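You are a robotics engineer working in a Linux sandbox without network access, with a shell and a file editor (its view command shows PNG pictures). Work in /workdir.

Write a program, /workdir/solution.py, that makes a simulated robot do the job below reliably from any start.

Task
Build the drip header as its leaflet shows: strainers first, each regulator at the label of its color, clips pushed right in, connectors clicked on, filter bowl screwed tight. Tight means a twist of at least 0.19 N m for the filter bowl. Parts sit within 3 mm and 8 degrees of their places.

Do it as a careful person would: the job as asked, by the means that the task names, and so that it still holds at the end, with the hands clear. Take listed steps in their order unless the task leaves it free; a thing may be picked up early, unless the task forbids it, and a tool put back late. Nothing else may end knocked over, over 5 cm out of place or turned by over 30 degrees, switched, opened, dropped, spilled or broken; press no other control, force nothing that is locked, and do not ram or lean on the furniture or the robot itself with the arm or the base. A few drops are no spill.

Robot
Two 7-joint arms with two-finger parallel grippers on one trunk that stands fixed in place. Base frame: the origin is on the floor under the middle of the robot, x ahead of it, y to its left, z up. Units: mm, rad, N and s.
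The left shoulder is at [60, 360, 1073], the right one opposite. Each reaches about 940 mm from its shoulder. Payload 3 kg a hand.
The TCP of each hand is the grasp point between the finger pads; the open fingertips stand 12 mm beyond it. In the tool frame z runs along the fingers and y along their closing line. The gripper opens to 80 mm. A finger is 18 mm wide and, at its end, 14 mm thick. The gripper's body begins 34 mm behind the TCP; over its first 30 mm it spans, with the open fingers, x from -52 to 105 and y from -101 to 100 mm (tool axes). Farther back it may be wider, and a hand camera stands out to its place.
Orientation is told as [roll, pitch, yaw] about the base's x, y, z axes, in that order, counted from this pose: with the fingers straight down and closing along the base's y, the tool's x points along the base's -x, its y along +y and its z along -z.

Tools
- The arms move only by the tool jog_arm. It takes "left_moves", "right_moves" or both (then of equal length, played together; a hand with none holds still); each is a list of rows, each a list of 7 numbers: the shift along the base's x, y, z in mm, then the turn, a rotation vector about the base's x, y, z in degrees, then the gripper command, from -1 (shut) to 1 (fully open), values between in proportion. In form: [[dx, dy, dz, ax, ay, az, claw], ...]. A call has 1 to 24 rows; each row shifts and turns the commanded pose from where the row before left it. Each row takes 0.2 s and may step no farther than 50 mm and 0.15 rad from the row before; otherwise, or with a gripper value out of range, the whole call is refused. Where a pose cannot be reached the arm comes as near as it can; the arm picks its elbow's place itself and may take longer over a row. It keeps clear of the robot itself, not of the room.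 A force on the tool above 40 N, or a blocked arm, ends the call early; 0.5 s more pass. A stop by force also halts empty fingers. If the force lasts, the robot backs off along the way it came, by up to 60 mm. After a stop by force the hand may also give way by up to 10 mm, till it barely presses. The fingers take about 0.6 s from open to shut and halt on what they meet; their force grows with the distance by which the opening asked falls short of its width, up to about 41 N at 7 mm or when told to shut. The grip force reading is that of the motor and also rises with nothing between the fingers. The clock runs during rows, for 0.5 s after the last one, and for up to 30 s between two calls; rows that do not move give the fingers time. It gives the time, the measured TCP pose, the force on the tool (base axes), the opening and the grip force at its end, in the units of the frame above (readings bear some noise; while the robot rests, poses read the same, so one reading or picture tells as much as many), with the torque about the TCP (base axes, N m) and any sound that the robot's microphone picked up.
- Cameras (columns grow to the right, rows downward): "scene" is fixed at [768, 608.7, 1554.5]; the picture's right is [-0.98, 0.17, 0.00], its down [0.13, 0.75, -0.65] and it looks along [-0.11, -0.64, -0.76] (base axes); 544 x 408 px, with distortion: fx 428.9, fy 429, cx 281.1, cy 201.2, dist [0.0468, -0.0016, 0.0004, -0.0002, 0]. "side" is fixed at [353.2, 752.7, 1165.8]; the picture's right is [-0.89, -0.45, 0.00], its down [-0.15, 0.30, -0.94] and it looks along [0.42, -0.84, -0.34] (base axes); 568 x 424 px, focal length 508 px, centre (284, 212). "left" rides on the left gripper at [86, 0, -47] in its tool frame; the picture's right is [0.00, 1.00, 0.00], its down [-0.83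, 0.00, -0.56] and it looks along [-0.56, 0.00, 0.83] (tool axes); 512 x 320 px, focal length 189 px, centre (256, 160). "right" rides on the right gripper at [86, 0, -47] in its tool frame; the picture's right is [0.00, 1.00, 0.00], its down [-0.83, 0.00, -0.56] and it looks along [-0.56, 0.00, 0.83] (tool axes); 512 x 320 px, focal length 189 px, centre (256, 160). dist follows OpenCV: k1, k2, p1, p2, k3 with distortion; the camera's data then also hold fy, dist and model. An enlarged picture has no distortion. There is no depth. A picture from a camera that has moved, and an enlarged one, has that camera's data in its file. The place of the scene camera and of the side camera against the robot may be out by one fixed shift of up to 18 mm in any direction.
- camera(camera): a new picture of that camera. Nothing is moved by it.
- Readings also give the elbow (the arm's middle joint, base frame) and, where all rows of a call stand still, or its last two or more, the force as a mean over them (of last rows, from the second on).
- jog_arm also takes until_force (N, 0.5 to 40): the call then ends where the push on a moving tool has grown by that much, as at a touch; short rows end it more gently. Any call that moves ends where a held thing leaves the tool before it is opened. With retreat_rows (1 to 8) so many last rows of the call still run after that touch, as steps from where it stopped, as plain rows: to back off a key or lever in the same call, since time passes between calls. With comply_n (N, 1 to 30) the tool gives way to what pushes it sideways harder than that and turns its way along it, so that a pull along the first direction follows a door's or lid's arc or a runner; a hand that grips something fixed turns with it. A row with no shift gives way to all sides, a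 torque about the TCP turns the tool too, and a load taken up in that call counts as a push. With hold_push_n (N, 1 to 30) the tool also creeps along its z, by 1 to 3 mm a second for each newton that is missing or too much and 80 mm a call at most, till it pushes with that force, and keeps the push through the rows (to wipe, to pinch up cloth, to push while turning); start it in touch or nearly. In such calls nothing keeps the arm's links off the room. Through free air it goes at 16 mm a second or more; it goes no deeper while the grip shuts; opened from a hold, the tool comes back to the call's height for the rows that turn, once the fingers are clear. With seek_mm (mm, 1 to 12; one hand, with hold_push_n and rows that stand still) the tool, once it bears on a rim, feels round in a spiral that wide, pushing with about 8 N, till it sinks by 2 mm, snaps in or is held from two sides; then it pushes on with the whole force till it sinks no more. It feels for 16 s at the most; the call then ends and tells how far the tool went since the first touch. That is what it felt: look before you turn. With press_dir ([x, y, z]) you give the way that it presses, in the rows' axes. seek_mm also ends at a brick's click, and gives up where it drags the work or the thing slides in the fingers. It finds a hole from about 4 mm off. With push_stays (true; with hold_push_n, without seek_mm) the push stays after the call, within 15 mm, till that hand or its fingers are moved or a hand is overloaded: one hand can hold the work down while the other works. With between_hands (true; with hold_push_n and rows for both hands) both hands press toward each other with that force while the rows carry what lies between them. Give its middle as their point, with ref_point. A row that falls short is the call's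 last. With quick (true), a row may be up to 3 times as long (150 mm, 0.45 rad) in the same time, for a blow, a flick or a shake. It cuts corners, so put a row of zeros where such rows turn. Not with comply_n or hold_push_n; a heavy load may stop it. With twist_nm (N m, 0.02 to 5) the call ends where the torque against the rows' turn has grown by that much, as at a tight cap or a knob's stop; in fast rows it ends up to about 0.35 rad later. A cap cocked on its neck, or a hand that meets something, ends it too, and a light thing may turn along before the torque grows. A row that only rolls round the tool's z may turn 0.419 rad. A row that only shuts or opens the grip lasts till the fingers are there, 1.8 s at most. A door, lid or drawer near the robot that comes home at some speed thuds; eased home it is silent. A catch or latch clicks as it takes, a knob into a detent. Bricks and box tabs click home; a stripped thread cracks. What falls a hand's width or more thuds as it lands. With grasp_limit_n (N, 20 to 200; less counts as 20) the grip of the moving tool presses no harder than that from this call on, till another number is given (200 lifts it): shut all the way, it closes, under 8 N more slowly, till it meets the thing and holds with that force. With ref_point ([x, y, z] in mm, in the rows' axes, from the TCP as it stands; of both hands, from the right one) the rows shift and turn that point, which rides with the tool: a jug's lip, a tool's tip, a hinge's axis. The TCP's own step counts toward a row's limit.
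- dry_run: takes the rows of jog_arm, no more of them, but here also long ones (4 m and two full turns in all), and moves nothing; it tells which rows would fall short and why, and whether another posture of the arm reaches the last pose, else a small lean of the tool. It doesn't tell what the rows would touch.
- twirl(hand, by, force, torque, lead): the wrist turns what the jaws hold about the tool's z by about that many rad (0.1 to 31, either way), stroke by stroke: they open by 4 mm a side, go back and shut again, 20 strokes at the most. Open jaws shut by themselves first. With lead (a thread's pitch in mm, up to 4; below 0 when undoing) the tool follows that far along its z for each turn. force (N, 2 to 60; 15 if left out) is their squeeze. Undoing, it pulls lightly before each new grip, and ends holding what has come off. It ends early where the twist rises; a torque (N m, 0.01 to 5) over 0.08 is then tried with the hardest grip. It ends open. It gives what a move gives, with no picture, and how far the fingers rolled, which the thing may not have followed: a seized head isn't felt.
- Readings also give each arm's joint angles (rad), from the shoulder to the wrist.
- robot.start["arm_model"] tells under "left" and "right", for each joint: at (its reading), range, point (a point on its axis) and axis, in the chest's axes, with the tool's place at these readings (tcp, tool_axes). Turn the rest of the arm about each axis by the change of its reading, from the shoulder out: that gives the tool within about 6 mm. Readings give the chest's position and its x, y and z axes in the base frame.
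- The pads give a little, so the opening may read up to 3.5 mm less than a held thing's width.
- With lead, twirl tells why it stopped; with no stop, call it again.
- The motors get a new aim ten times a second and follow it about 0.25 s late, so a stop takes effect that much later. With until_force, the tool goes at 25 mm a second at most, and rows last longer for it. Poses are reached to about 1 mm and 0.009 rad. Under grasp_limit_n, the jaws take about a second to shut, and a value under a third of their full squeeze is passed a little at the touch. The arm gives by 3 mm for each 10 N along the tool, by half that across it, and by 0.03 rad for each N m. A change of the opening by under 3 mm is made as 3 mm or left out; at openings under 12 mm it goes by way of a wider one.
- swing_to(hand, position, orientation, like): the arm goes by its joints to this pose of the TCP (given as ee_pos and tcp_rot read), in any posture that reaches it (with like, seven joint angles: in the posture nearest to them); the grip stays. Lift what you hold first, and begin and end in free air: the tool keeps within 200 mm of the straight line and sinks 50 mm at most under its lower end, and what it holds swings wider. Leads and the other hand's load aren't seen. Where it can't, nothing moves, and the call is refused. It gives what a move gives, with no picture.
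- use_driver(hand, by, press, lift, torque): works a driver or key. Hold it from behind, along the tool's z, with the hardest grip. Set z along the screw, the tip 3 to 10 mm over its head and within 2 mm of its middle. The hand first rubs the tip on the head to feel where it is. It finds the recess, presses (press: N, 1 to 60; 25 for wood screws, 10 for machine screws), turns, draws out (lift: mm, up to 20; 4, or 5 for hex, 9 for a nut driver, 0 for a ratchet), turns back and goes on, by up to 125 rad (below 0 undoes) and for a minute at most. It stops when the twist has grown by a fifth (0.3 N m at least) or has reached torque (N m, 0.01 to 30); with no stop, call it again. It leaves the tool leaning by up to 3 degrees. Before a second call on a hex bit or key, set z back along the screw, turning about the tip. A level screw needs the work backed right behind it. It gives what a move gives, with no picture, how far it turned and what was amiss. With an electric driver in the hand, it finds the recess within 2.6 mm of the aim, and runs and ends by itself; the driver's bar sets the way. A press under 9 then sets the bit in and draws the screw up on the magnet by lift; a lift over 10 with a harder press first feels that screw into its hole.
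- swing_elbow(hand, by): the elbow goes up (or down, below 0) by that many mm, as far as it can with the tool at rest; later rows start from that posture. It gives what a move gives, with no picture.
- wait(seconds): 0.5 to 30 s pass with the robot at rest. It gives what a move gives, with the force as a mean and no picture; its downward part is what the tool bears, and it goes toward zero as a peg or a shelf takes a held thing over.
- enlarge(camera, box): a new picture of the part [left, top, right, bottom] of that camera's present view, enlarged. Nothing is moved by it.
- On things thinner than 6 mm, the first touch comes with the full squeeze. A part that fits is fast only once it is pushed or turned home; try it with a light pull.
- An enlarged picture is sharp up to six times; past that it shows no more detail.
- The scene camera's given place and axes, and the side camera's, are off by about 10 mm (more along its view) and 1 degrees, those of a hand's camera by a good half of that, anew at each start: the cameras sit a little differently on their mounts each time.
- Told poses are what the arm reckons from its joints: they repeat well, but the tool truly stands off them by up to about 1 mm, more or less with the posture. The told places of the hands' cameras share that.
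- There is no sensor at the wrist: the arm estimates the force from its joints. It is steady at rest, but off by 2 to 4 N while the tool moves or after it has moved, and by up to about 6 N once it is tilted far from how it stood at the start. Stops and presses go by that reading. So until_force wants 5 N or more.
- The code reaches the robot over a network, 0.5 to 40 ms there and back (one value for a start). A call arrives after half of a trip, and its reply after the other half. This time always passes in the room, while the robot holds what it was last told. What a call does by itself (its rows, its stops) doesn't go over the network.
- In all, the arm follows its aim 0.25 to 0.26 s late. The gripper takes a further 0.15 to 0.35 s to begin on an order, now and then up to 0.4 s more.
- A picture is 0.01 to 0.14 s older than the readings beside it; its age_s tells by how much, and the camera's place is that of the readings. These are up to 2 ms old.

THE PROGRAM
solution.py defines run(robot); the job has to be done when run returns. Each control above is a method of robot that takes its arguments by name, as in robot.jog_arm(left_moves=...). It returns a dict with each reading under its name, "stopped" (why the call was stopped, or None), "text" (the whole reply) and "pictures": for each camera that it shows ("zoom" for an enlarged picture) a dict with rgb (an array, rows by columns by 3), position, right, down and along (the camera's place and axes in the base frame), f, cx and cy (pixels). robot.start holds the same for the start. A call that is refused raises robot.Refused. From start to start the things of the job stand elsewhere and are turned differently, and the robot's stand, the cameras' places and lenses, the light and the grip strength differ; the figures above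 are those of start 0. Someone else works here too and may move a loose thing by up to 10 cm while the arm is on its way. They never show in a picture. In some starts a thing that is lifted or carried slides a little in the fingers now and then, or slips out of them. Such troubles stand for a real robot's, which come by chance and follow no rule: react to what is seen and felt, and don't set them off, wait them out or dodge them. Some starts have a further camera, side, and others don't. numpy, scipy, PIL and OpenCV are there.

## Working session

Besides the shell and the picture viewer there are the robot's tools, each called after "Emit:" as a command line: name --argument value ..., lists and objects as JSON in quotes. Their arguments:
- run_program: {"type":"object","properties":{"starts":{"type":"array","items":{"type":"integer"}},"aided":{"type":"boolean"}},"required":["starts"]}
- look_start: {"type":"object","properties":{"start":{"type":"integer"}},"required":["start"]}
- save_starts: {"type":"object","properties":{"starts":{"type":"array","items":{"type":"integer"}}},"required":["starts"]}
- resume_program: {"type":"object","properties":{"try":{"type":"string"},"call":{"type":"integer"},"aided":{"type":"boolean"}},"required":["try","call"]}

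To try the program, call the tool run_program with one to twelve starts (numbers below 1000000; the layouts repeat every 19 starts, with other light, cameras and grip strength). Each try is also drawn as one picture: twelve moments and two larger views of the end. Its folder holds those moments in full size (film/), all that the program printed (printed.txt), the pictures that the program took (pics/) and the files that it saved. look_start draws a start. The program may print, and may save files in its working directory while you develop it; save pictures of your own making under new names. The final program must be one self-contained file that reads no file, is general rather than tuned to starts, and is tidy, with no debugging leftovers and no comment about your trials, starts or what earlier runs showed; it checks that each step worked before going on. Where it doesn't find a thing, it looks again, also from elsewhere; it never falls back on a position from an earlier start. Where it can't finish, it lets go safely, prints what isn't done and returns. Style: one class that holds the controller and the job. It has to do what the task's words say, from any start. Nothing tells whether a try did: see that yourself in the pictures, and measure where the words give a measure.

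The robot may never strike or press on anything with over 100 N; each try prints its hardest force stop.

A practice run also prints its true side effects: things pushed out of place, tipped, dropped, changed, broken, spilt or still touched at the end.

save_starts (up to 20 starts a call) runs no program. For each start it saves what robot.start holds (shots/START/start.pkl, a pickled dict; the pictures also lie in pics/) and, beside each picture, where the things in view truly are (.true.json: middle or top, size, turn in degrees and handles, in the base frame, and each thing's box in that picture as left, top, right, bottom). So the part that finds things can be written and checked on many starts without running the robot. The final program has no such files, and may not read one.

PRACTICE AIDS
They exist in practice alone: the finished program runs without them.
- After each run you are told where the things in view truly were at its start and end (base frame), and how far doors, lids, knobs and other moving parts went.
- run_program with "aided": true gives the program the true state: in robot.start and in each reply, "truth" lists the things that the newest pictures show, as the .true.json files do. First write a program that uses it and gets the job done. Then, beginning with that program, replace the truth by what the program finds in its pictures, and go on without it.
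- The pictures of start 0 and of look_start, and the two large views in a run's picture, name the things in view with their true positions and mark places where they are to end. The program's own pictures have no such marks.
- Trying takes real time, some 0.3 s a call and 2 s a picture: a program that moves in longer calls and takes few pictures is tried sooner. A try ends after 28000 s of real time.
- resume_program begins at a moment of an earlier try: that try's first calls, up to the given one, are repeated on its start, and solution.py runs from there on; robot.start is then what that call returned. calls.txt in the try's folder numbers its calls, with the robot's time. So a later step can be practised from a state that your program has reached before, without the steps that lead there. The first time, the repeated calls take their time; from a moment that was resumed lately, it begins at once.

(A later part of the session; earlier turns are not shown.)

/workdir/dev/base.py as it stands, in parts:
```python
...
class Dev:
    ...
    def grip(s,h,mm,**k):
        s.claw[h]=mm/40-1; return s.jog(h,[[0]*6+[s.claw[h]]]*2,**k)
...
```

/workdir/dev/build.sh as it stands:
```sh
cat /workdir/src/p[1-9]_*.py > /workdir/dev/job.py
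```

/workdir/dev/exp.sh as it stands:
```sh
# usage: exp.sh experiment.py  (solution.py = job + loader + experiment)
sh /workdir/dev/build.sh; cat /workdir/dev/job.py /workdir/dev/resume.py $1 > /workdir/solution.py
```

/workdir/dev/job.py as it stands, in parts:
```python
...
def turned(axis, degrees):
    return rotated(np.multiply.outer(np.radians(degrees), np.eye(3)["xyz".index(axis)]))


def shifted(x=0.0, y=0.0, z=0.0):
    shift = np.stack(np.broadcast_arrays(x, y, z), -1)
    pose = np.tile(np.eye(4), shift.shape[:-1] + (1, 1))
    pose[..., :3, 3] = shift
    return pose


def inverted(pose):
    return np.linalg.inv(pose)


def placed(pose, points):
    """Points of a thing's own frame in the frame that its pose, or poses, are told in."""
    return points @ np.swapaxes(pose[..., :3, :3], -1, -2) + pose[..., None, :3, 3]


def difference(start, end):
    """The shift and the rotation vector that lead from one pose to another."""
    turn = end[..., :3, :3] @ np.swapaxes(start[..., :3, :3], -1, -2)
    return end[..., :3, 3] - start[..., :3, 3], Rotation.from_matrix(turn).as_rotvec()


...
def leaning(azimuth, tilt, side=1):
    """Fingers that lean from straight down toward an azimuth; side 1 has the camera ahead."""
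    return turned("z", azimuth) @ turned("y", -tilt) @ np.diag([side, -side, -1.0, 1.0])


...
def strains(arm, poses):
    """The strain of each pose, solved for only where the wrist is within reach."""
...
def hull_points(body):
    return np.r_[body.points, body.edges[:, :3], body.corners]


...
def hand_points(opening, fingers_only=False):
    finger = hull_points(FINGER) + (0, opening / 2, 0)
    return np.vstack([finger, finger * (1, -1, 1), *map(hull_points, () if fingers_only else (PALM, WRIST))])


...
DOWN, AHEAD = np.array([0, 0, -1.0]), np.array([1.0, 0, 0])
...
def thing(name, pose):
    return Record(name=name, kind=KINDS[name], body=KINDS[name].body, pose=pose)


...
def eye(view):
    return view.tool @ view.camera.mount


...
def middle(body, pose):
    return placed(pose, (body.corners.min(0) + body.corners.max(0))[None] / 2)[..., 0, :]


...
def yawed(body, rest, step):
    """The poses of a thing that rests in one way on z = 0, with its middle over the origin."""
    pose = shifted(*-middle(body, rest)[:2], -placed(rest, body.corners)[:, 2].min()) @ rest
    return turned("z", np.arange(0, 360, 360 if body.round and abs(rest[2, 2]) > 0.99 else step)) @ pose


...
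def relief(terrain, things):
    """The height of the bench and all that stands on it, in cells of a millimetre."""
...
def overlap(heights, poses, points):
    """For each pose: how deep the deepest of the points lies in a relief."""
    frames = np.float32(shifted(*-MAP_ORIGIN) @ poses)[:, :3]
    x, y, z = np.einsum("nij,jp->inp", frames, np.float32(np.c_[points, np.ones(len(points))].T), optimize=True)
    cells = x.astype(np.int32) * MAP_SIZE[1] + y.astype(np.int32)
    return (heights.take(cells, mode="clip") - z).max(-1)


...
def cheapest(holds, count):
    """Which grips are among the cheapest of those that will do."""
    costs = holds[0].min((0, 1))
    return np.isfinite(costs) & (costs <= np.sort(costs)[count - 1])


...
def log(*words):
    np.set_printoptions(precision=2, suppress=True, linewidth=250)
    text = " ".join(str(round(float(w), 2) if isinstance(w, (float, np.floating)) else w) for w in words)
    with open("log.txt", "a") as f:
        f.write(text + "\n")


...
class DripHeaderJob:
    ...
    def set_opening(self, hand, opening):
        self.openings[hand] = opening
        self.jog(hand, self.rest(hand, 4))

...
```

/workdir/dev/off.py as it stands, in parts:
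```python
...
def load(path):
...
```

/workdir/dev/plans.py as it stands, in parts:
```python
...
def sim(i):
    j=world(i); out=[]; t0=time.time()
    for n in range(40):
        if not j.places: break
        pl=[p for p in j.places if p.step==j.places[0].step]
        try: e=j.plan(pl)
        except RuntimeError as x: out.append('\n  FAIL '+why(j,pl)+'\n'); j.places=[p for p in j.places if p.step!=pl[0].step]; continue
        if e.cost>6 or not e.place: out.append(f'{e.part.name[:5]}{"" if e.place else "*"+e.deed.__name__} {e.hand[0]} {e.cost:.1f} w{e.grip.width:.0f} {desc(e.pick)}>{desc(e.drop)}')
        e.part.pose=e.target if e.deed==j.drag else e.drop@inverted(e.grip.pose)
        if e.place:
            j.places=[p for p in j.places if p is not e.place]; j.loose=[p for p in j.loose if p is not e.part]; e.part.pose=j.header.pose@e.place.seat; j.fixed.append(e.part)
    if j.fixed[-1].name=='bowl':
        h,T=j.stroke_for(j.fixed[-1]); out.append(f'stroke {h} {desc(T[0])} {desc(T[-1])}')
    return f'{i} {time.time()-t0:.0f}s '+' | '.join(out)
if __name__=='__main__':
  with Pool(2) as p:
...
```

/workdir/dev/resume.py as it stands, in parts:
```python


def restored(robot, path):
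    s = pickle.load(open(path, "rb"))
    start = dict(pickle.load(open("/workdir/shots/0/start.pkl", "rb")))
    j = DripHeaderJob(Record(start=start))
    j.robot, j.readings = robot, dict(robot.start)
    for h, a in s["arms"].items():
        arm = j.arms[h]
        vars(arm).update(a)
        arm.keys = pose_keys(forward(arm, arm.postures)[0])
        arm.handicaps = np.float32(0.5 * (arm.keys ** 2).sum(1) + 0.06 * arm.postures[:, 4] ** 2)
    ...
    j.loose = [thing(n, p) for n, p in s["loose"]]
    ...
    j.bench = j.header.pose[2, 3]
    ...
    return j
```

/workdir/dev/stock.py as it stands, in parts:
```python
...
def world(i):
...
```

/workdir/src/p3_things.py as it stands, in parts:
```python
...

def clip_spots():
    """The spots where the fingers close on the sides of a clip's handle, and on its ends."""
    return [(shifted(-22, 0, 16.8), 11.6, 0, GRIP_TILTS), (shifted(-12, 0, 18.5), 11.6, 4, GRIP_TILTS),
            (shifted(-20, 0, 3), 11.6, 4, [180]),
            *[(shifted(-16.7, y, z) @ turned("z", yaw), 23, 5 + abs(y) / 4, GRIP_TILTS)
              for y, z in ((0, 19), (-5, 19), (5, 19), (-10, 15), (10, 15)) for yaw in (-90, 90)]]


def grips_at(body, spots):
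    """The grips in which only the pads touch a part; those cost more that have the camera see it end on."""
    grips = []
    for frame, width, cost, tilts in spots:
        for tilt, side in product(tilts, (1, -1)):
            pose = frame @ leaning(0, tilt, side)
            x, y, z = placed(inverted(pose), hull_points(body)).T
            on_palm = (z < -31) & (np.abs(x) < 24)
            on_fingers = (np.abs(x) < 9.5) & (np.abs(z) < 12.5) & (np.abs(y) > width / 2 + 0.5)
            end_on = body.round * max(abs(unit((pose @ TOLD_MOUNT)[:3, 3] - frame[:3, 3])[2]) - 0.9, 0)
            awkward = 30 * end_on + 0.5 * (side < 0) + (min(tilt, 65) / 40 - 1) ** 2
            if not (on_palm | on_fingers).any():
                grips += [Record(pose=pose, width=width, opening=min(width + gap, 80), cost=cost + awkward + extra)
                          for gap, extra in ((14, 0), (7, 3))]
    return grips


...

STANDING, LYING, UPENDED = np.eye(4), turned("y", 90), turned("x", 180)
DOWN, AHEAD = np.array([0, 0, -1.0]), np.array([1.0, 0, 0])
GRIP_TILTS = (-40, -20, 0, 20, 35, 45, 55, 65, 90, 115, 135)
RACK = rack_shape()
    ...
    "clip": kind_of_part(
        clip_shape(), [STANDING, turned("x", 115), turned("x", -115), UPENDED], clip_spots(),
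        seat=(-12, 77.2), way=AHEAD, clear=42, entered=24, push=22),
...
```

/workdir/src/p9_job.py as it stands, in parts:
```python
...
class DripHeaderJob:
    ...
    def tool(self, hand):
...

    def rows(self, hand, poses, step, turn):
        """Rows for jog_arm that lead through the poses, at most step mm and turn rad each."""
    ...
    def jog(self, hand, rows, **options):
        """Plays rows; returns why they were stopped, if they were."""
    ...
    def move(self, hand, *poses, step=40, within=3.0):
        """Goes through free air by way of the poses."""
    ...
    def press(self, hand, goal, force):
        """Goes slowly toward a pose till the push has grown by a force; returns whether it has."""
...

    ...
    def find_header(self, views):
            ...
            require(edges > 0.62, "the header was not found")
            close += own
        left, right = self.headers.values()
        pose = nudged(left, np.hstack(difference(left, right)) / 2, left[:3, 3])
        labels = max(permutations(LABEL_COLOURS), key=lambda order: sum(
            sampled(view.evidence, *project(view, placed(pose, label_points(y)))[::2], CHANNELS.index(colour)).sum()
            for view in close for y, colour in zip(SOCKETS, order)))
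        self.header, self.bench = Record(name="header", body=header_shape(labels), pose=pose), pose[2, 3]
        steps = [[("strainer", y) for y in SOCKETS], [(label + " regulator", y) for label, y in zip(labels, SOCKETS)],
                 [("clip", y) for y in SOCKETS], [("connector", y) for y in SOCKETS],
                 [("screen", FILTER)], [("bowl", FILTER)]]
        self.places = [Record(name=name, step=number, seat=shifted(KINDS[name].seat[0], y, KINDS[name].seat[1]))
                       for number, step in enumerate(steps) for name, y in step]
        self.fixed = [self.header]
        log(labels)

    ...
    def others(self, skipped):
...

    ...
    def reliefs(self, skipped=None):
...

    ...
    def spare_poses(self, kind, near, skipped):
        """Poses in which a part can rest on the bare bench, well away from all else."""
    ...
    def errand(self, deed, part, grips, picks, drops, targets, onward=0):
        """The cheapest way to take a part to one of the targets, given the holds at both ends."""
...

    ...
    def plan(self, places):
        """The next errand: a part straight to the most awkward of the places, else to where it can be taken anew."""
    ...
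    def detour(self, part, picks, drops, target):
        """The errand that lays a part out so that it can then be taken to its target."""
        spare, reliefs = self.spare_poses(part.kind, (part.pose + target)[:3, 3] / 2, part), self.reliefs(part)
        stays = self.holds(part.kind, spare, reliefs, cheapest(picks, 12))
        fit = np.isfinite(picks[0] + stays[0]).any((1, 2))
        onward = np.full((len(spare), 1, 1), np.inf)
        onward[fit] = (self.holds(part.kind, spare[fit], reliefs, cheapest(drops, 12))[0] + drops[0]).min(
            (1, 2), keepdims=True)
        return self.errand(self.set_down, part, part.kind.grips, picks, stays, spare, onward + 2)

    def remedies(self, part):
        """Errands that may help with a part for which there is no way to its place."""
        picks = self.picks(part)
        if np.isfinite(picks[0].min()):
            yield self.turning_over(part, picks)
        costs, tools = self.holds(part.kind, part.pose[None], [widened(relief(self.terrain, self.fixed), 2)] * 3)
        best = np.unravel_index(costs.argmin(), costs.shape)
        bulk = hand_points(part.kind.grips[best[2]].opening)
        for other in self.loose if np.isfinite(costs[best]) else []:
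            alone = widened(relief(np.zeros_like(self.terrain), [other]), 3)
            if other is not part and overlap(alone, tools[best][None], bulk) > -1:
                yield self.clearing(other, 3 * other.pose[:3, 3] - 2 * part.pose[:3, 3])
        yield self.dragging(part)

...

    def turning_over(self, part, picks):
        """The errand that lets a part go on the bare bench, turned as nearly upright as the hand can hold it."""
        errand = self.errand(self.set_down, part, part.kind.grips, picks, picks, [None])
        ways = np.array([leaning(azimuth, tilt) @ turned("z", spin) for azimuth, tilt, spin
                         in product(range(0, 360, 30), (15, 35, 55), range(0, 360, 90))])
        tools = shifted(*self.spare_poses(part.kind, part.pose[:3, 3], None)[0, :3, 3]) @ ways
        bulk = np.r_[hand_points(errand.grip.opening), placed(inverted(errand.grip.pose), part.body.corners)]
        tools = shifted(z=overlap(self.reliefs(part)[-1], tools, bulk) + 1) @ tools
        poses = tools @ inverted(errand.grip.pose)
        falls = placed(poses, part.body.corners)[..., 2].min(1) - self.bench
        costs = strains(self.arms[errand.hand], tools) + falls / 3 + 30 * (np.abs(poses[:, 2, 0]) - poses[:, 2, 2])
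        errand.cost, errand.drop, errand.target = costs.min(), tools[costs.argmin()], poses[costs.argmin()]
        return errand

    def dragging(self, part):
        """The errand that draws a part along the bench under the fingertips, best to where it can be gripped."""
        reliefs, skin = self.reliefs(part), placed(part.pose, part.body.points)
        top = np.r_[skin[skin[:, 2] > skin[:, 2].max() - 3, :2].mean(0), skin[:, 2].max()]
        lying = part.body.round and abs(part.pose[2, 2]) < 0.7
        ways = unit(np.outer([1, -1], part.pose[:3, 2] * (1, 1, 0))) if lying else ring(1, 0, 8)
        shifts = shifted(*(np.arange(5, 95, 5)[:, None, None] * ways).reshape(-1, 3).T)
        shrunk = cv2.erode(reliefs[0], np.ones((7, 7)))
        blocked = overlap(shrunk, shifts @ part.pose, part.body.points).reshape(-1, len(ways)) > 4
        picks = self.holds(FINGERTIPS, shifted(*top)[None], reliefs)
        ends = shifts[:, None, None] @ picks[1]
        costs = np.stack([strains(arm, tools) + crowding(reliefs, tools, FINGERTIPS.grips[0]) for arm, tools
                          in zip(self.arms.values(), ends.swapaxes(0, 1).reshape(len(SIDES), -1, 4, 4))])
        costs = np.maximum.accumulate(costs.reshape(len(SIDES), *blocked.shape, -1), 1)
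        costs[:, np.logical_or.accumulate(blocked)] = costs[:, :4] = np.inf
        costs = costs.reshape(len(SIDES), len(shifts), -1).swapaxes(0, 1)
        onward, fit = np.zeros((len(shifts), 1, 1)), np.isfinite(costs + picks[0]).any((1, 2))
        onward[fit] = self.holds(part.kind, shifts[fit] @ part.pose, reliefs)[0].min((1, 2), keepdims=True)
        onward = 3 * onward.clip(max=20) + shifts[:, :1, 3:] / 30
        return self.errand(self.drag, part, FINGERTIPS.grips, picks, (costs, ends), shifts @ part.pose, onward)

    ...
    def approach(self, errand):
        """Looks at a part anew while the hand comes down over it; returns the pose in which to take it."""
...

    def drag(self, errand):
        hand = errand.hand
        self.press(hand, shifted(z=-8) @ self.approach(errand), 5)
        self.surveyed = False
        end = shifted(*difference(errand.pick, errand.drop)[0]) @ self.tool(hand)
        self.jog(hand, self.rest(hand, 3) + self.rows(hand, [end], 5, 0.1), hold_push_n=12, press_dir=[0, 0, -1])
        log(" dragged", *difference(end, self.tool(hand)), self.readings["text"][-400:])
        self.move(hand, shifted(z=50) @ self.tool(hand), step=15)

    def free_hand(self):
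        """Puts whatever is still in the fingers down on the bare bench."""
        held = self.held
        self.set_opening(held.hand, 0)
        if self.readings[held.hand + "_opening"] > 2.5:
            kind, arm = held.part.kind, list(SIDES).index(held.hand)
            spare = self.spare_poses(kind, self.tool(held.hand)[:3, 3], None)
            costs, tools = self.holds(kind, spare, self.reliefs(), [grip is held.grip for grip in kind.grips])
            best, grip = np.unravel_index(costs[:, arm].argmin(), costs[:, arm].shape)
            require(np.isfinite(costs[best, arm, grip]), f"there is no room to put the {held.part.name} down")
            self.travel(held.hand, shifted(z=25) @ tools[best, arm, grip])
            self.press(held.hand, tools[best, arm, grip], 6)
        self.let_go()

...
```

```bash
cd /workdir && python3 - <<'EOF'
p='src/p9_job.py'; s=open(p).read()
a=s.index("    def drag(self, errand):"); b=s.index("    def free_hand(self):")
s=s[:a]+'''    def drag(self, errand):
        hand, shift = errand.hand, difference(errand.pick, errand.drop)[0]
        self.press(hand, shifted(z=-8) @ self.approach(errand), 5)
        self.surveyed = False
        for pose in shifted(*np.outer(shift, np.linspace(0.1, 1, 10))) @ self.tool(hand):
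            if self.jog(hand, self.rows(hand, [pose], 5, 0.1), hold_push_n=12, press_dir=DOWN.tolist()):
                break
        self.move(hand, shifted(z=50) @ self.tool(hand), step=15)

'''+s[b:]
open(p,'w').write(s)
EOF
cat > dev/drops.py <<'EOF'
from plans import *
def settle_pose(j,p,T):
    k=p.kind; rest=max(k.rests,key=lambda r:r[2,2]*T[2,2]+np.sqrt(max(0,1-r[2,2]**2)*max(0,1-T[2,2]**2)) if p.body.round else r[2,:3]@T[2,:3])
    W=yawed(p.body,rest,5); ax=2 if p.body.round else 0
    w=max(W,key=lambda w:w[:3,ax]@T[:3,ax]); c=middle(p.body,T)
    return shifted(c[0],c[1],j.bench)@w
def trial(seed):
    rng=np.random.default_rng(seed); i=seed%19; j=world(i)
    name=NAMES[seed%len(NAMES)]; pl=[q for q in j.places if q.name==name]; pl=pl[rng.integers(len(pl))]
    for q in j.places:
        if q.step<=pl.step and q is not pl:
            j.fixed.append(thing(q.name,j.header.pose@q.seat)); d=next(p for p in j.loose if p.name==q.name); j.loose=[p for p in j.loose if p is not d]
    p=next(p for p in j.loose if p.name==name); k=p.kind
    R=relief(j.terrain,j.others(p)); hx,hy=j.header.pose[:2,3]
    rest=k.rests[rng.integers(1,len(k.rests))] if rng.random()<.85 else k.rests[0]
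    for _ in range(1000):
        T=shifted(rng.uniform(560,hx+30),rng.uniform(-450,450),j.bench)@rng.permutation(yawed(p.body,rest,10))[0]
        if overlap(R,T[None],hull_points(p.body))[0]<0.5: break
    p.pose=T; out=[f'{seed} {name} r{[r is rest for r in k.rests].index(True)} {(middle(p.body,T)-j.header.pose[:3,3]).round()[:2]} {T[:3,2 if p.body.round else 0].round(1)}']; t0=time.time()
    for n in range(7):
        try: e=j.plan([pl])
        except RuntimeError: out.append('FAIL'); break
        out.append(f'{e.deed.__name__}{"" if e.part is p else "("+e.part.name+")"} {e.cost:.0f} w{e.grip.width:.0f}')
        if e.place: break
        if not any(abs(r[2,2]-e.target[2,2])<.01 for r in e.part.kind.rests): out.append(f'tipped {e.target[2,2]:.2f}'); e.part.pose=settle_pose(j,e.part,e.target)
        else: e.part.pose=e.target if e.deed==j.drag else e.drop@inverted(e.grip.pose)
    else: out.append('LOOP')
    return ' | '.join(out)+f' {time.time()-t0:.0f}s'
NAMES=['strainer','red regulator','clip','connector','screen','bowl','clip']
if __name__=='__main__':
  with Pool(2) as p:
    for r in p.imap(trial,range(int(sys.argv[1]),int(sys.argv[2])) if len(sys.argv)==3 else map(int,sys.argv[1:])): print(r,flush=True)
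EOF
time dev/py dev/drops.py 0 84 2>&1 | sort -k2,2 -s | cut -c1-210
```

```text
5 bowl r1 [  4. 291.] [ 0.6 -0.8  0. ] | set_down 4 w48 | insert 1 w48 2s
12 bowl r2 [-208. -484.] [ 0. -0. -1.] | set_down 8 w52 | insert 1 w48 2s
19 bowl r1 [-148. -391.] [-0.5  0.9  0. ] | insert 1 w48 0s
26 bowl r2 [-199.  197.] [ 0. -0. -1.] | set_down 7 w52 | insert 1 w48 2s
33 bowl r1 [-230.  230.] [-0.3  0.9  0. ] | insert 1 w48 0s
40 bowl r1 [  16. -541.] [-1.  0.  0.] | set_down 3 w48 | insert 1 w48 2s
47 bowl r2 [-101. -401.] [ 0. -0. -1.] | set_down 7 w52 | insert 1 w48 2s
54 bowl r1 [-196.   25.] [ 0.6 -0.8  0. ] | insert 1 w48 0s
61 bowl r2 [-51. 243.] [ 0. -0. -1.] | set_down 7 w52 | insert 1 w48 2s
68 bowl r2 [-227.  -22.] [ 0. -0. -1.] | set_down 7 w52 | insert 1 w48 2s
75 bowl r1 [-52. 220.] [-0.6 -0.8  0. ] | set_down 4 w48 | insert 1 w48 1s
82 bowl r0 [-140.  412.] [0. 0. 1.] | insert 0 w48 1s
2 clip r1 [ -15. -512.] [-0.5 -0.9  0. ] | drag 57 w0 | drag 58 w0 | drag 57 w0 | drag 57 w0 | drag 58 w0 | drag 57 w0 | drag 57 w0 | LOOP 24s
6 clip r2 [-124. -108.] [-0.6 -0.8  0. ] | drag 57 w0 | drag 57 w0 | drag 57 w0 | drag 57 w0 | drag 57 w0 | drag 57 w0 | drag 57 w0 | LOOP 30s
9 clip r3 [-67. 205.] [ 0.6 -0.8  0. ] | set_down(bowl) 1 w48 | set_down 30 w12 | tipped -0.82 | drag 57 w0 | drag 57 w0 | drag 57 w0 | drag 57 w0 | drag 57 w0 | LOOP 21s
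13 clip r0 [-107. -443.] [0.5 0.9 0. ] | insert 1 w12 1s
16 clip r2 [-192. -182.] [0.9 0.5 0. ] | drag 57 w0 | drag 57 w0 | drag 57 w0 | drag 57 w0 | drag 57 w0 | drag 57 w0 | drag 57 w0 | LOOP 22s
20 clip r1 [-229.  -24.] [-0.2 -1.   0. ] | drag 57 w0 | drag 57 w0 | drag 57 w0 | drag 57 w0 | drag 57 w0 | drag 57 w0 | drag 57 w0 | LOOP 22s
23 clip r3 [-183. -292.] [-0.8 -0.6  0. ] | set_down 30 w12 | tipped -0.82 | drag 57 w0 | drag 57 w0 | drag 57 w0 | drag 58 w0 | drag 58 w0 | drag 58 w0 | LOOP 14s
27 clip r3 [-229. -253.] [-0.8 -0.6  0. ] | set_down 30 w12 | tipped -0.82 | drag 57 w0 | drag 57 w0 | drag 57 w0 | drag 57 w0 | drag 57 w0 | drag 57 w0 | LOOP 19s
30 clip r1 [-238.   38.] [0.9 0.3 0. ] | drag 57 w0 | drag 57 w0 | drag 57 w0 | drag 57 w0 | drag 57 w0 | drag 57 w0 | drag 57 w0 | LOOP 23s
34 clip r0 [-193.  -10.] [ 0.9 -0.3  0. ] | insert 1 w12 0s
37 clip r3 [-198.  237.] [-0.6  0.8  0. ] | set_down(screen) 0 w30 | set_down 30 w12 | tipped -0.82 | drag 57 w0 | drag 57 w0 | drag 57 w0 | drag 57 w0 | drag 57 w0 | LOOP 24s
41 clip r3 [-184.  349.] [0.5 0.9 0. ] | set_down 30 w12 | tipped -0.82 | drag 57 w0 | drag 57 w0 | drag 57 w0 | drag 57 w0 | drag 57 w0 | drag 57 w0 | LOOP 22s
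44 clip r1 [-115.  427.] [ 0.6 -0.8  0. ] | drag 57 w0 | drag 57 w0 | drag 57 w0 | drag 57 w0 | drag 57 w0 | drag 57 w0 | drag 57 w0 | LOOP 20s
48 clip r2 [-89. 130.] [-0.3  0.9  0. ] | drag 60 w0 | drag 57 w0 | drag 57 w0 | drag 57 w0 | drag 57 w0 | drag 57 w0 | drag 57 w0 | LOOP 22s
51 clip r3 [-173.   -7.] [1. 0. 0.] | set_down 30 w12 | tipped -0.82 | drag 57 w0 | drag 57 w0 | drag 57 w0 | drag 57 w0 | drag 57 w0 | drag 57 w0 | LOOP 21s
55 clip r0 [-61. 267.] [ 0.6 -0.8  0. ] | insert 0 w12 0s
58 clip r0 [-225. -250.] [ 0.3 -0.9  0. ] | insert 1 w12 1s
62 clip r2 [-176.  318.] [-0.2 -1.   0. ] | drag 57 w0 | drag 57 w0 | drag 57 w0 | drag 57 w0 | drag 57 w0 | drag 57 w0 | drag 57 w0 | LOOP 25s
65 clip r1 [-257. -382.] [ 0.5 -0.9  0. ] | drag 57 w0 | drag 57 w0 | drag 57 w0 | drag 57 w0 | drag 57 w0 | drag 57 w0 | drag 57 w0 | LOOP 27s
69 clip r2 [-109.   41.] [0.8 0.6 0. ] | drag 57 w0 | drag 57 w0 | drag 57 w0 | drag 57 w0 | drag 57 w0 | drag 57 w0 | drag 57 w0 | LOOP 28s
72 clip r3 [-197. -493.] [-0.3  0.9  0. ] | set_down 30 w12 | tipped -0.82 | drag 57 w0 | drag 57 w0 | drag 57 w0 | drag 58 w0 | drag 58 w0 | drag 57 w0 | LOOP 20s
76 clip r0 [-48. 204.] [0.8 0.6 0. ] | set_down 8 w23 | insert 0 w12 2s
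79 clip r3 [ 23. 278.] [-0.5 -0.9  0. ] | set_down 30 w12 | tipped -0.82 | drag 57 w0 | drag 57 w0 | drag 57 w0 | drag 57 w0 | drag 57 w0 | drag 57 w0 | LOOP 21s
83 clip r1 [ -83. -229.] [0.9 0.5 0. ] | drag 58 w0 | drag 60 w0 | drag 57 w0 | drag 57 w0 | drag 57 w0 | drag 57 w0 | drag 57 w0 | LOOP 25s
3 connector r1 [-99. 301.] [-0. -1.  0.] | set_down 3 w27 | insert 1 w27 2s
10 connector r1 [-145.   50.] [0.9 0.3 0. ] | set_down 3 w27 | insert 1 w27 1s
17 connector r1 [ -79. -264.] [0.9 0.3 0. ] | set_down 12 w27 | insert 1 w27 1s
24 connector r1 [ -35. -420.] [0.5 0.9 0. ] | insert 5 w27 0s
31 connector r1 [-255. -263.] [ 0.3 -0.9  0. ] | insert 1 w27 0s
38 connector r1 [-36. 340.] [-0.8  0.6  0. ] | insert 8 w27 0s
45 connector r1 [-28. 286.] [ 0.6 -0.8  0. ] | set_down 4 w27 | insert 1 w27 2s
52 connector r1 [-136. -489.] [ 0.8 -0.6  0. ] | insert 1 w27 0s
59 connector r1 [-186. -255.] [ 0.2 -1.   0. ] | insert 1 w27 0s
66 connector r1 [-198.   67.] [0.6 0.8 0. ] | insert 1 w27 0s
73 connector r1 [-149.  392.] [ 1.  -0.2  0. ] | insert 1 w27 0s
80 connector r1 [-206.  140.] [ 0.9 -0.5  0. ] | insert 1 w27 0s
1 red regulator r1 [-209.  227.] [ 0.9 -0.5  0. ] | set_down 4 w26 | insert 1 w26 2s
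8 red regulator r1 [-260. -381.] [-0. -1.  0.] | insert 1 w26 1s
15 red regulator r1 [-158.  -67.] [0.2 1.  0. ] | set_down 7 w30 | insert 1 w26 2s
22 red regulator r1 [-86. 322.] [0.8 0.6 0. ] | insert 1 w26 0s
29 red regulator r1 [ 28. 290.] [0.5 0.9 0. ] | insert 8 w26 0s
36 red regulator r1 [-118.  210.] [-1.  -0.2  0. ] | set_down 3 w26 | insert 1 w26 2s
43 red regulator r1 [-204. -476.] [-0.6  0.8  0. ] | insert 2 w26 1s
50 red regulator r1 [-227. -125.] [-0.2 -1.   0. ] | set_down 6 w15 | insert 1 w26 3s
57 red regulator r1 [-100.  312.] [-0.6 -0.8  0. ] | insert 2 w26 1s
64 red regulator r0 [ -87. -386.] [0. 0. 1.] | insert 0 w26 1s
71 red regulator r1 [-133.  190.] [0.8 0.6 0. ] | set_down 3 w26 | insert 1 w26 2s
78 red regulator r1 [-136.  206.] [-0.6 -0.8  0. ] | set_down 7 w30 | insert 1 w26 3s
4 screen r0 [-90. 484.] [0. 0. 1.] | insert 0 w30 1s
11 screen r1 [-118.   46.] [1.  0.2 0. ] | set_down 3 w30 | insert 1 w30 1s
18 screen r1 [-183.  -58.] [-0.3 -0.9  0. ] | insert 1 w30 0s
25 screen r1 [-215. -250.] [0. 1. 0.] | insert 1 w30 0s
32 screen r1 [-103.  287.] [-0.9 -0.5  0. ] | insert 1 w30 0s
39 screen r1 [-106. -373.] [-0. -1.  0.] | set_down 9 w60 | insert 1 w30 5s
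46 screen r0 [-242. -299.] [0. 0. 1.] | insert 0 w30 1s
53 screen r1 [ -3. 296.] [ 0.8 -0.6  0. ] | set_down 4 w30 | insert 1 w30 1s
60 screen r1 [-208. -346.] [-0.2 -1.   0. ] | insert 1 w30 0s
67 screen r1 [-184.  -32.] [-0.9 -0.5  0. ] | insert 1 w30 0s
74 screen r0 [-88.  14.] [0. 0. 1.] | insert 0 w30 0s
81 screen r1 [-163.  326.] [0.3 0.9 0. ] | insert 1 w30 0s
0 strainer r1 [-205. -430.] [-0.9 -0.5  0. ] | insert 4 w7 1s
7 strainer r0 [-142.  342.] [0. 0. 1.] | insert 3 w7 2s
14 strainer r1 [-73. 279.] [-0.8 -0.6  0. ] | insert 3 w7 0s
21 strainer r1 [ -41. -515.] [-0.6  0.8  0. ] | insert 3 w7 1s
28 strainer r0 [ -28. -466.] [0. 0. 1.] | insert 0 w7 1s
35 strainer r1 [ 14. 357.] [-0.8 -0.6  0. ] | set_down -3 w7 | tipped 0.82 | insert 0 w7 2s
42 strainer r1 [ -5. 233.] [ 0.2 -1.   0. ] | set_down(bowl) 9 w52 | set_down 11 w7 | tipped 0.50 | set_down 11 w7 | tipped 0.50 | insert 3 w7 5s
49 strainer r1 [-94. 288.] [ 0.6 -0.8  0. ] | set_down 7 w7 | insert 3 w7 1s
56 strainer r1 [ 25. 256.] [-0.2 -1.   0. ] | set_down -7 w7 | tipped 0.82 | insert 0 w7 2s
63 strainer r0 [-167.   10.] [0. 0. 1.] | insert 0 w7 2s
70 strainer r1 [-136.  424.] [1.  0.2 0. ] | insert 3 w7 1s
77 strainer r1 [-129. -417.] [-0.8 -0.6  0. ] | set_down 13 w20 | insert 3 w7 1s
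real	4m22.729s
user	7m45.945s
sys	0m39.870s
```

```bash
cd /workdir && python3 - <<'EOF'
p='src/p3_things.py'; s=open(p).read()
a=s.index("def clip_spots():"); b=s.index("def grips_at(")
s=s[:a]+'''def clip_spots():
    """The spots where the fingers close on a clip's handle and, if it has tumbled, on its whole length."""
    return [(shifted(-22, 0, 16.8), 11.6, 0, GRIP_TILTS), (shifted(-12, 0, 18.5), 11.6, 4, GRIP_TILTS),
            *[(shifted(-16.7, 0, 19) @ turned("z", yaw), 23, 5, GRIP_TILTS) for yaw in (-90, 90)],
            *[(shifted(0.2, 0, 7) @ inverted(rest) @ shifted(0, 4, 6.7) @ turned("z", 90), 56.7, 6, (-40, -20, 20, 40))
              for rest in TUMBLED]]


'''+s[b:]
s=s.replace('''STANDING, LYING, UPENDED = np.eye(4), turned("y", 90), turned("x", 180)
''','''STANDING, LYING, UPENDED = np.eye(4), turned("y", 90), turned("x", 180)
TUMBLED = [turned("x", 115), turned("x", -115), UPENDED]
''')
s=s.replace('''[STANDING, turned("x", 115), turned("x", -115), UPENDED], clip_spots()''','''[STANDING, *TUMBLED, turned("y", -90)], clip_spots()''')
open(p,'w').write(s)
p='src/p9_job.py'; s=open(p).read()
a=s.index("    def turning_over("); b=s.index("    def dragging(")
s=s[:a]+'''    def turning_over(self, part):
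        """The errand that lets a part go on the bare bench, turned as nearly upright as a hand can hold it."""
        picks, heights = self.picks(part), self.reliefs(part)[-1]
        ways = np.array([leaning(azimuth, tilt) @ turned("z", spin) for azimuth, tilt, spin
                         in product(range(0, 360, 30), (15, 35, 50), range(0, 360, 90))])
        ways = shifted(*self.spare_poses(part.kind, part.pose[:3, 3], None)[0, :3, 3]) @ ways
        drops = np.full_like(picks[0], np.inf), picks[1].copy()
        for arm, index in np.argwhere(np.isfinite(picks[0][0]) & cheapest(picks, 20)):
            grip = part.kind.grips[index]
            corners = placed(inverted(grip.pose), part.body.corners)
            tools = shifted(z=overlap(heights, ways, np.r_[hand_points(grip.opening), corners]) + 1) @ ways
            falls, ups = placed(tools, corners)[..., 2].min(1) - self.bench, (tools @ inverted(grip.pose))[:, 2]
            costs = strains(list(self.arms.values())[arm], tools) + falls / 3 + 30 * (np.abs(ups[:, 0]) - ups[:, 2])
            drops[0][0, arm, index], drops[1][0, arm, index] = costs.min(), tools[costs.argmin()]
        errand = self.errand(self.set_down, part, part.kind.grips, picks, drops, [None])
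        errand.target = errand.drop @ inverted(errand.grip.pose)
        return errand

'''+s[b:]
s=s.replace('''        picks = self.picks(part)
        if np.isfinite(picks[0].min()):
            yield self.turning_over(part, picks)
''','''        yield self.turning_over(part)
''')
s=s.replace("cheapest(drops, 12))[0]","cheapest(drops, 30))[0]")
open(p,'w').write(s)
p='dev/drops.py'; s=open(p).read()
s=s.replace("    W=yawed(p.body,rest,5)","    if p.name=='clip' and T[2,2]>0.55: rest=k.rests[0]\n    W=yawed(p.body,rest,5)")
open(p,'w').write(s)
EOF
time dev/py dev/drops.py $(python3 -c "print(*[s for s in range(84) if s%7 in (2,6)],35,42,56)") 2>&1 | sort -k2,2 -s | cut -c1-210
```

```text
2 clip r2 [ -15. -512.] [-0.5 -0.9  0. ] | set_down -17 w57 | tipped 0.71 | insert 3 w12 1s
6 clip r3 [-124. -108.] [-0.6 -0.8  0. ] | set_down 14 w57 | tipped -0.26 | set_down -15 w57 | tipped 0.71 | insert 3 w12 4s
9 clip r4 [-67. 205.] [ 0. -0.  1.] | set_down -15 w12 | insert 1 w12 1s
13 clip r0 [-107. -443.] [0.5 0.9 0. ] | insert 1 w12 0s
16 clip r3 [-192. -182.] [0.9 0.5 0. ] | set_down 14 w57 | tipped -0.26 | set_down 2 w57 | tipped 0.09 | set_down 2 w57 | tipped 0.09 | set_down -7 w57 | tipped 0.50 | set_down -16 w57 | tipped 0.71 | set_down 
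20 clip r2 [-229.  -24.] [-0.2 -1.   0. ] | set_down -17 w57 | tipped 0.71 | insert 0 w12 2s
23 clip r3 [-183. -292.] [-0.8 -0.6  0. ] | set_down 20 w57 | tipped -0.34 | set_down -7 w57 | tipped 0.50 | set_down -17 w57 | tipped 0.71 | insert 1 w12 3s
27 clip r3 [-229. -253.] [-0.8 -0.6  0. ] | set_down 14 w57 | tipped -0.26 | set_down -7 w57 | tipped 0.50 | set_down -16 w57 | tipped 0.71 | insert 0 w12 4s
30 clip r1 [-238.   38.] [0.9 0.3 0. ] | set_down -16 w57 | tipped 0.71 | insert 1 w12 2s
34 clip r0 [-193.  -10.] [ 0.9 -0.3  0. ] | insert 1 w12 0s
37 clip r3 [-198.  237.] [-0.6  0.8  0. ] | set_down 15 w57 | tipped -0.34 | set_down -8 w57 | tipped 0.50 | set_down -16 w57 | tipped 0.71 | insert 1 w12 5s
41 clip r4 [-184.  349.] [0. 0. 1.] | set_down -19 w12 | set_down 3 w12 | insert 0 w12 2s
44 clip r1 [-115.  427.] [ 0.6 -0.8  0. ] | set_down -17 w57 | tipped 0.71 | insert 2 w12 2s
48 clip r2 [-89. 130.] [-0.3  0.9  0. ] | set_down 6 w57 | tipped 0.09 | set_down 1 w57 | tipped 0.09 | set_down -17 w57 | tipped 0.71 | insert 2 w12 3s
51 clip r4 [-153. -244.] [ 0. -0.  1.] | set_down -19 w12 | insert 4 w12 1s
55 clip r0 [-61. 267.] [ 0.6 -0.8  0. ] | insert 0 w12 0s
58 clip r0 [-225. -250.] [ 0.3 -0.9  0. ] | insert 1 w12 0s
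62 clip r3 [-176.  318.] [-0.2 -1.   0. ] | set_down 15 w57 | tipped -0.34 | set_down 1 w57 | tipped 0.09 | set_down 6 w57 | set_down -21 w57 | tipped 0.91 | insert 0 w12 5s
65 clip r1 [-257. -382.] [ 0.5 -0.9  0. ] | set_down -16 w57 | tipped 0.71 | set_down 2 w12 | insert 0 w12 2s
69 clip r3 [-109.   41.] [0.8 0.6 0. ] | set_down 16 w57 | tipped -0.34 | set_down -16 w57 | tipped 0.71 | insert 3 w12 2s
72 clip r4 [-197. -493.] [-0.  0.  1.] | set_down -16 w12 | insert 0 w12 1s
76 clip r0 [-48. 204.] [0.8 0.6 0. ] | set_down 8 w23 | insert 0 w12 1s
79 clip r4 [ 23. 278.] [-0. -0.  1.] | drag 10 w0 | set_down -20 w12 | insert 0 w12 3s
83 clip r2 [-115.  138.] [0.8 0.6 0. ] | set_down -17 w57 | tipped 0.71 | insert 0 w12 2s
35 strainer r1 [ 14. 357.] [-0.8 -0.6  0. ] | set_down 8 w7 | insert 3 w7 2s
42 strainer r1 [ -5. 233.] [ 0.2 -1.   0. ] | set_down(bowl) 9 w52 | set_down 7 w7 | insert 3 w7 3s
56 strainer r1 [ 25. 256.] [-0.2 -1.   0. ] | set_down 8 w7 | insert 3 w7 2s
real	0m31.500s
user	0m59.152s
sys	0m2.116s
```

```bash
cd /workdir && python3 - <<'EOF'
p='src/p9_job.py'; s=open(p).read()
s=s.replace('''                         in product(range(0, 360, 30), (15, 35, 50), range(0, 360, 90))])
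        ways = shifted(*self.spare_poses(part.kind, part.pose[:3, 3], None)[0, :3, 3]) @ ways''','''                         in product((-110, -90, -70, 70, 90, 110), (15, 35, 50), range(0, 360, 90))])
        ways = shifted(*self.spare_poses(part.kind, np.r_[620, part.pose[1, 3]], None)[0, :3, 3]) @ ways''')
open(p,'w').write(s)
EOF
dev/py dev/drops.py 6 16 23 27 37 48 62 69 2>&1 | cut -c1-210; grep -n "ERRAND" runs/022_start28/log.txt | cut -c1-70; ls runs/022_start28/state*; 
cat > dev/callof.py <<'EOF'
import sys,pickle,glob,os
run=sys.argv[1]
calls=[l.split() for l in open(f'/workdir/runs/{run}/calls.txt') if l[0].isdigit()]
for f in sorted(glob.glob(f'/workdir/runs/{run}/state*.pkl')):
    s=pickle.load(open(f,'rb')); c=[int(c[0]) for c in calls if float(c[1])<=s['time']+0.06]
    print(os.path.basename(f),'call',c[-1],s['places'][0].name if s['places'] else '-',len(s['places']),end=' | ')
EOF
python3 dev/callof.py 022_start28
```

```text
6 clip r3 [-124. -108.] [-0.6 -0.8  0. ] | set_down 13 w57 | tipped -0.26 | set_down 3 w57 | tipped 0.09 | set_down 2 w57 | tipped 0.09 | set_down -13 w57 | tipped 0.71 | insert 1 w12 6s
16 clip r3 [-192. -182.] [0.9 0.5 0. ] | set_down 14 w57 | tipped -0.26 | set_down -12 w57 | tipped 0.77 | insert 1 w12 3s
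23 clip r3 [-183. -292.] [-0.8 -0.6  0. ] | set_down 20 w57 | tipped -0.34 | set_down -7 w57 | tipped 0.50 | set_down -16 w57 | tipped 0.71 | insert 1 w12 3s
27 clip r3 [-229. -253.] [-0.8 -0.6  0. ] | set_down 14 w57 | tipped -0.26 | set_down -7 w57 | tipped 0.50 | set_down -16 w57 | tipped 0.71 | insert 0 w12 5s
37 clip r3 [-198.  237.] [-0.6  0.8  0. ] | set_down 15 w57 | tipped -0.34 | set_down -8 w57 | tipped 0.50 | set_down -17 w57 | tipped 0.71 | insert 0 w12 6s
48 clip r2 [-89. 130.] [-0.3  0.9  0. ] | set_down 5 w57 | tipped 0.09 | set_down -14 w57 | tipped 0.77 | set_down 3 w12 | insert 0 w12 3s
62 clip r3 [-176.  318.] [-0.2 -1.   0. ] | set_down 15 w57 | tipped -0.34 | set_down -17 w57 | tipped 0.71 | insert 0 w12 3s
69 clip r3 [-109.   41.] [0.8 0.6 0. ] | set_down 16 w57 | tipped -0.34 | set_down -15 w57 | tipped 0.71 | insert 1 w12 2s
13:ERRAND 116.2 insert strainer left 0.02 -65.0 6.8 [606.15 238.54 794
22:ERRAND 188.4 insert strainer left 0.02 0.0 6.8 [581.26 361.94 794.7
31:ERRAND 233.3 insert strainer left 0.02 -130.0 6.8 [602.01 182.85 79
40:ERRAND 275.6 insert strainer left 0.02 -195.0 6.8 [684.36 288.51 79
49:ERRAND 317.9 insert red regulator right 0.25 -65.0 26 [ 726.61 -266
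59:ERRAND 365.9 insert green regulator right 0.1 0.0 26 [ 834.64 -360.
69:ERRAND 404.2 insert yellow regulator right 0.09 -130.0 26 [ 758.7  
79:ERRAND 448.4 insert blue regulator right 0.05 -195.0 26 [ 726.06 -3
89:ERRAND 494.4 insert clip right 0.29 -65.0 11.6 [574.6  -44.36 756.5
99:ERRAND 528.6 insert clip right 0.32 0.0 11.6 [ 594.39 -189.77  756.
109:ERRAND 571.8 insert clip right 0.34 -130.0 11.6 [557.22  45.55 756
119:ERRAND 606.5 set_down clip right 7.89 [609.92 -70.13 739.71] 11.6 
125:ERRAND 634.3 insert clip left 0.21 -195.0 11.6 [599.25 -88.44 756.
135:ERRAND 674.0 insert connector right 0.57 -65.0 26.9 [ 644.94 -434.
146:ERRAND 716.0 insert connector right 1.12 0.0 26.9 [ 651.58 -351.82
157:ERRAND 753.7 insert connector right 1.83 -130.0 26.9 [ 631.5  -249
168:ERRAND 793.3 set_down connector left 16.49 [610.95 119.   753.16] 
174:ERRAND 833.7 insert connector left 0.69 -195.0 26.9 [626.02 127.93
185:ERRAND 869.1 insert screen left 0.02 90.0 29.5 [887.15 360.47 784.
195:ERRAND 904.5 insert bowl left 3.21 90.0 48 [785.22 254.14 765.51] 
runs/022_start28/state0116.pkl
runs/022_start28/state0188.pkl
runs/022_start28/state0233.pkl
runs/022_start28/state0275.pkl
runs/022_start28/state0317.pkl
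runs/022_start28/state0365.pkl
runs/022_start28/state0404.pkl
runs/022_start28/state0448.pkl
runs/022_start28/state0494.pkl
runs/022_start28/state0528.pkl
runs/022_start28/state0571.pkl
runs/022_start28/state0606.pkl
runs/022_start28/state0634.pkl
runs/022_start28/state0674.pkl
runs/022_start28/state0716.pkl
runs/022_start28/state0753.pkl
runs/022_start28/state0793.pkl
runs/022_start28/state0833.pkl
runs/022_start28/state0869.pkl
runs/022_start28/state0904.pkl
runs/022_start28/state0941.pkl
state0116.pkl call 58 strainer 18 | state0188.pkl call 80 strainer 17 | state0233.pkl call 103 strainer 16 | state0275.pkl call 125 strainer 15 | state0317.pkl call 149 green regulator 14 | state0365.pkl call 174 green regulator 13 | state0404.pkl call 197 yellow regulator 12 | state0448.pkl call 219 blue regulator 11 | state0494.pkl call 244 clip 10 | state0528.pkl call 265 clip 9 | state0571.pkl call 288 clip 8 | state0606.pkl call 310 clip 7 | state0634.pkl call 329 clip 7 | state0674.pkl call 352 connector 6 | state0716.pkl call 375 connector 5 | state0753.pkl call 396 connector 4 | state0793.pkl call 420 connector 3 | state0833.pkl call 440 connector 3 | state0869.pkl call 461 screen 2 | state0904.pkl call 482 bowl 1 | state0941.pkl call 504 - 0 | 
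```

```bash
cd /workdir && cat > /tmp/stress.py <<'EOF'


def stress(j, seed, counts):
    rng = np.random.default_rng(seed)
    move = j.move

    def dropping(hand, *poses, **options):
        name = j.held and j.held.part.name.split()[-1]
        if j.held and len(poses) > 10 and j.surveyed and counts.get(name, 0) > 0 and rng.random() < 0.7:
            counts[name] -= 1
            move(hand, *poses[:rng.integers(2, len(poses))])
            log("DROP", name, j.tool(hand)[:3, 3])
            j.set_opening(hand, 70)
            j.openings[hand] = 0
            raise RuntimeError("dropped")
        move(hand, *poses, **options)
    j.move = dropping
    j.run()


def run(robot):
    j = restored(robot, "/workdir/runs/022_start28/state0116.pkl")
    stress(j, 1, dict(strainer=3, regulator=3, clip=4, connector=3, screen=1, bowl=1))
EOF
sh dev/exp.sh /tmp/stress.py
```

```text
(no output)
```

Emit:
resume_program --try "022_start28" --call 58

```text
start 28: the program ran to its end; ended at 1423 s after 498 calls; force stops 0; side effects: drip strainer on the floor; picture: runs/025_start28/film.png
truly, at the start (base frame, mm): mesh strainer middle [602.0, 183.0, 769.0], turned -132.0 degrees; green flow regulator middle [838.0, -361.0, 777.0], turned -139.0 degrees; locking clip middle [663.0, 72.0, 749.0], turned 48.0 degrees; mesh strainer middle [606.0, 238.0, 769.0], turned -101.0 degrees; red flow regulator middle [723.0, -268.0, 781.0], turned -90.0 degrees; locking clip middle [573.0, 30.0, 749.0], turned -132.0 degrees; mesh strainer middle [684.0, 288.0, 769.0], turned -173.0 degrees; yellow flow regulator middle [757.0, -224.0, 777.0], turned 177.0 degrees; locking clip middle [595.0, -37.0, 749.0], turned -70.0 degrees; mesh strainer middle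 [581.0, 362.0, 769.0], turned 95.0 degrees; blue flow regulator middle [723.0, -332.0, 781.0], turned -90.0 degrees; locking clip middle [579.0, -174.0, 749.0], turned 44.0 degrees; filter screen middle [889.0, 360.0, 770.0], turned 53.0 degrees; hose connector middle [681.0, -97.0, 753.0], turned -36.0 degrees; hose connector middle [631.0, -244.0, 753.0], turned -177.0 degrees; hose connector middle [657.0, -353.0, 753.0], turned 80.0 degrees
truly, at the end (base frame, mm): mesh strainer middle [774.0, -85.0, 813.0], turned 12.0 degrees; green flow regulator middle [838.0, -361.0, 777.0], turned -139.0 degrees; locking clip middle [663.0, 72.0, 749.0], turned 48.0 degrees; mesh strainer middle [775.0, 45.0, 813.0], turned 107.0 degrees; red flow regulator middle [723.0, -268.0, 781.0], turned -90.0 degrees; locking clip middle [573.0, 30.0, 749.0], turned -132.0 degrees; mesh strainer middle [776.0, -20.0, 813.0], turned -15.0 degrees; yellow flow regulator middle [757.0, -224.0, 777.0], turned 177.0 degrees; locking clip middle [595.0, -37.0, 749.0], turned -70.0 degrees; mesh strainer middle [331.0, 220.0, 10.0], turned -90.0 degrees; blue flow regulator middle [723.0, -332.0, 781.0], turned -90.0 degrees; locking clip middle [579.0, -174.0, 749.0], turned 44.0 degrees; filter screen middle [889.0, 360.0, 770.0], turned 53.0 degrees; hose connector middle [681.0, -97.0, 753.0], turned -36.0 degrees; hose connector middle [631.0, -244.0, 753.0], turned -177.0 degrees; hose connector middle [657.0, -353.0, 753.0], turned 80.0 degrees
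Setback: dropped
Setback: dropped
Setback: dropped
Setback: the strainer stands short of its seat
Setback: no strainer was found that can be taken to its place
Setback: no strainer was found that can be taken to its place
Setback: no strainer was found that can be taken to its place
Setback: no strainer was found that can be taken to its place
Setback: no strainer was found that can be taken to its place
Setback: no strainer was found that can be taken to its place
Setback: no strainer was found that can be taken to its place
Setback: no strainer was found that can be taken to its place
Setback: no strainer was found that can be taken to its place
Not done, as the work does not get on. Still to mount: strainer, green regulator, red regulator, yellow regulator, blue regulator, clip, clip, clip, clip, connector, connector, connector, connector, screen, bowl. The bowl is not screwed tight.
```

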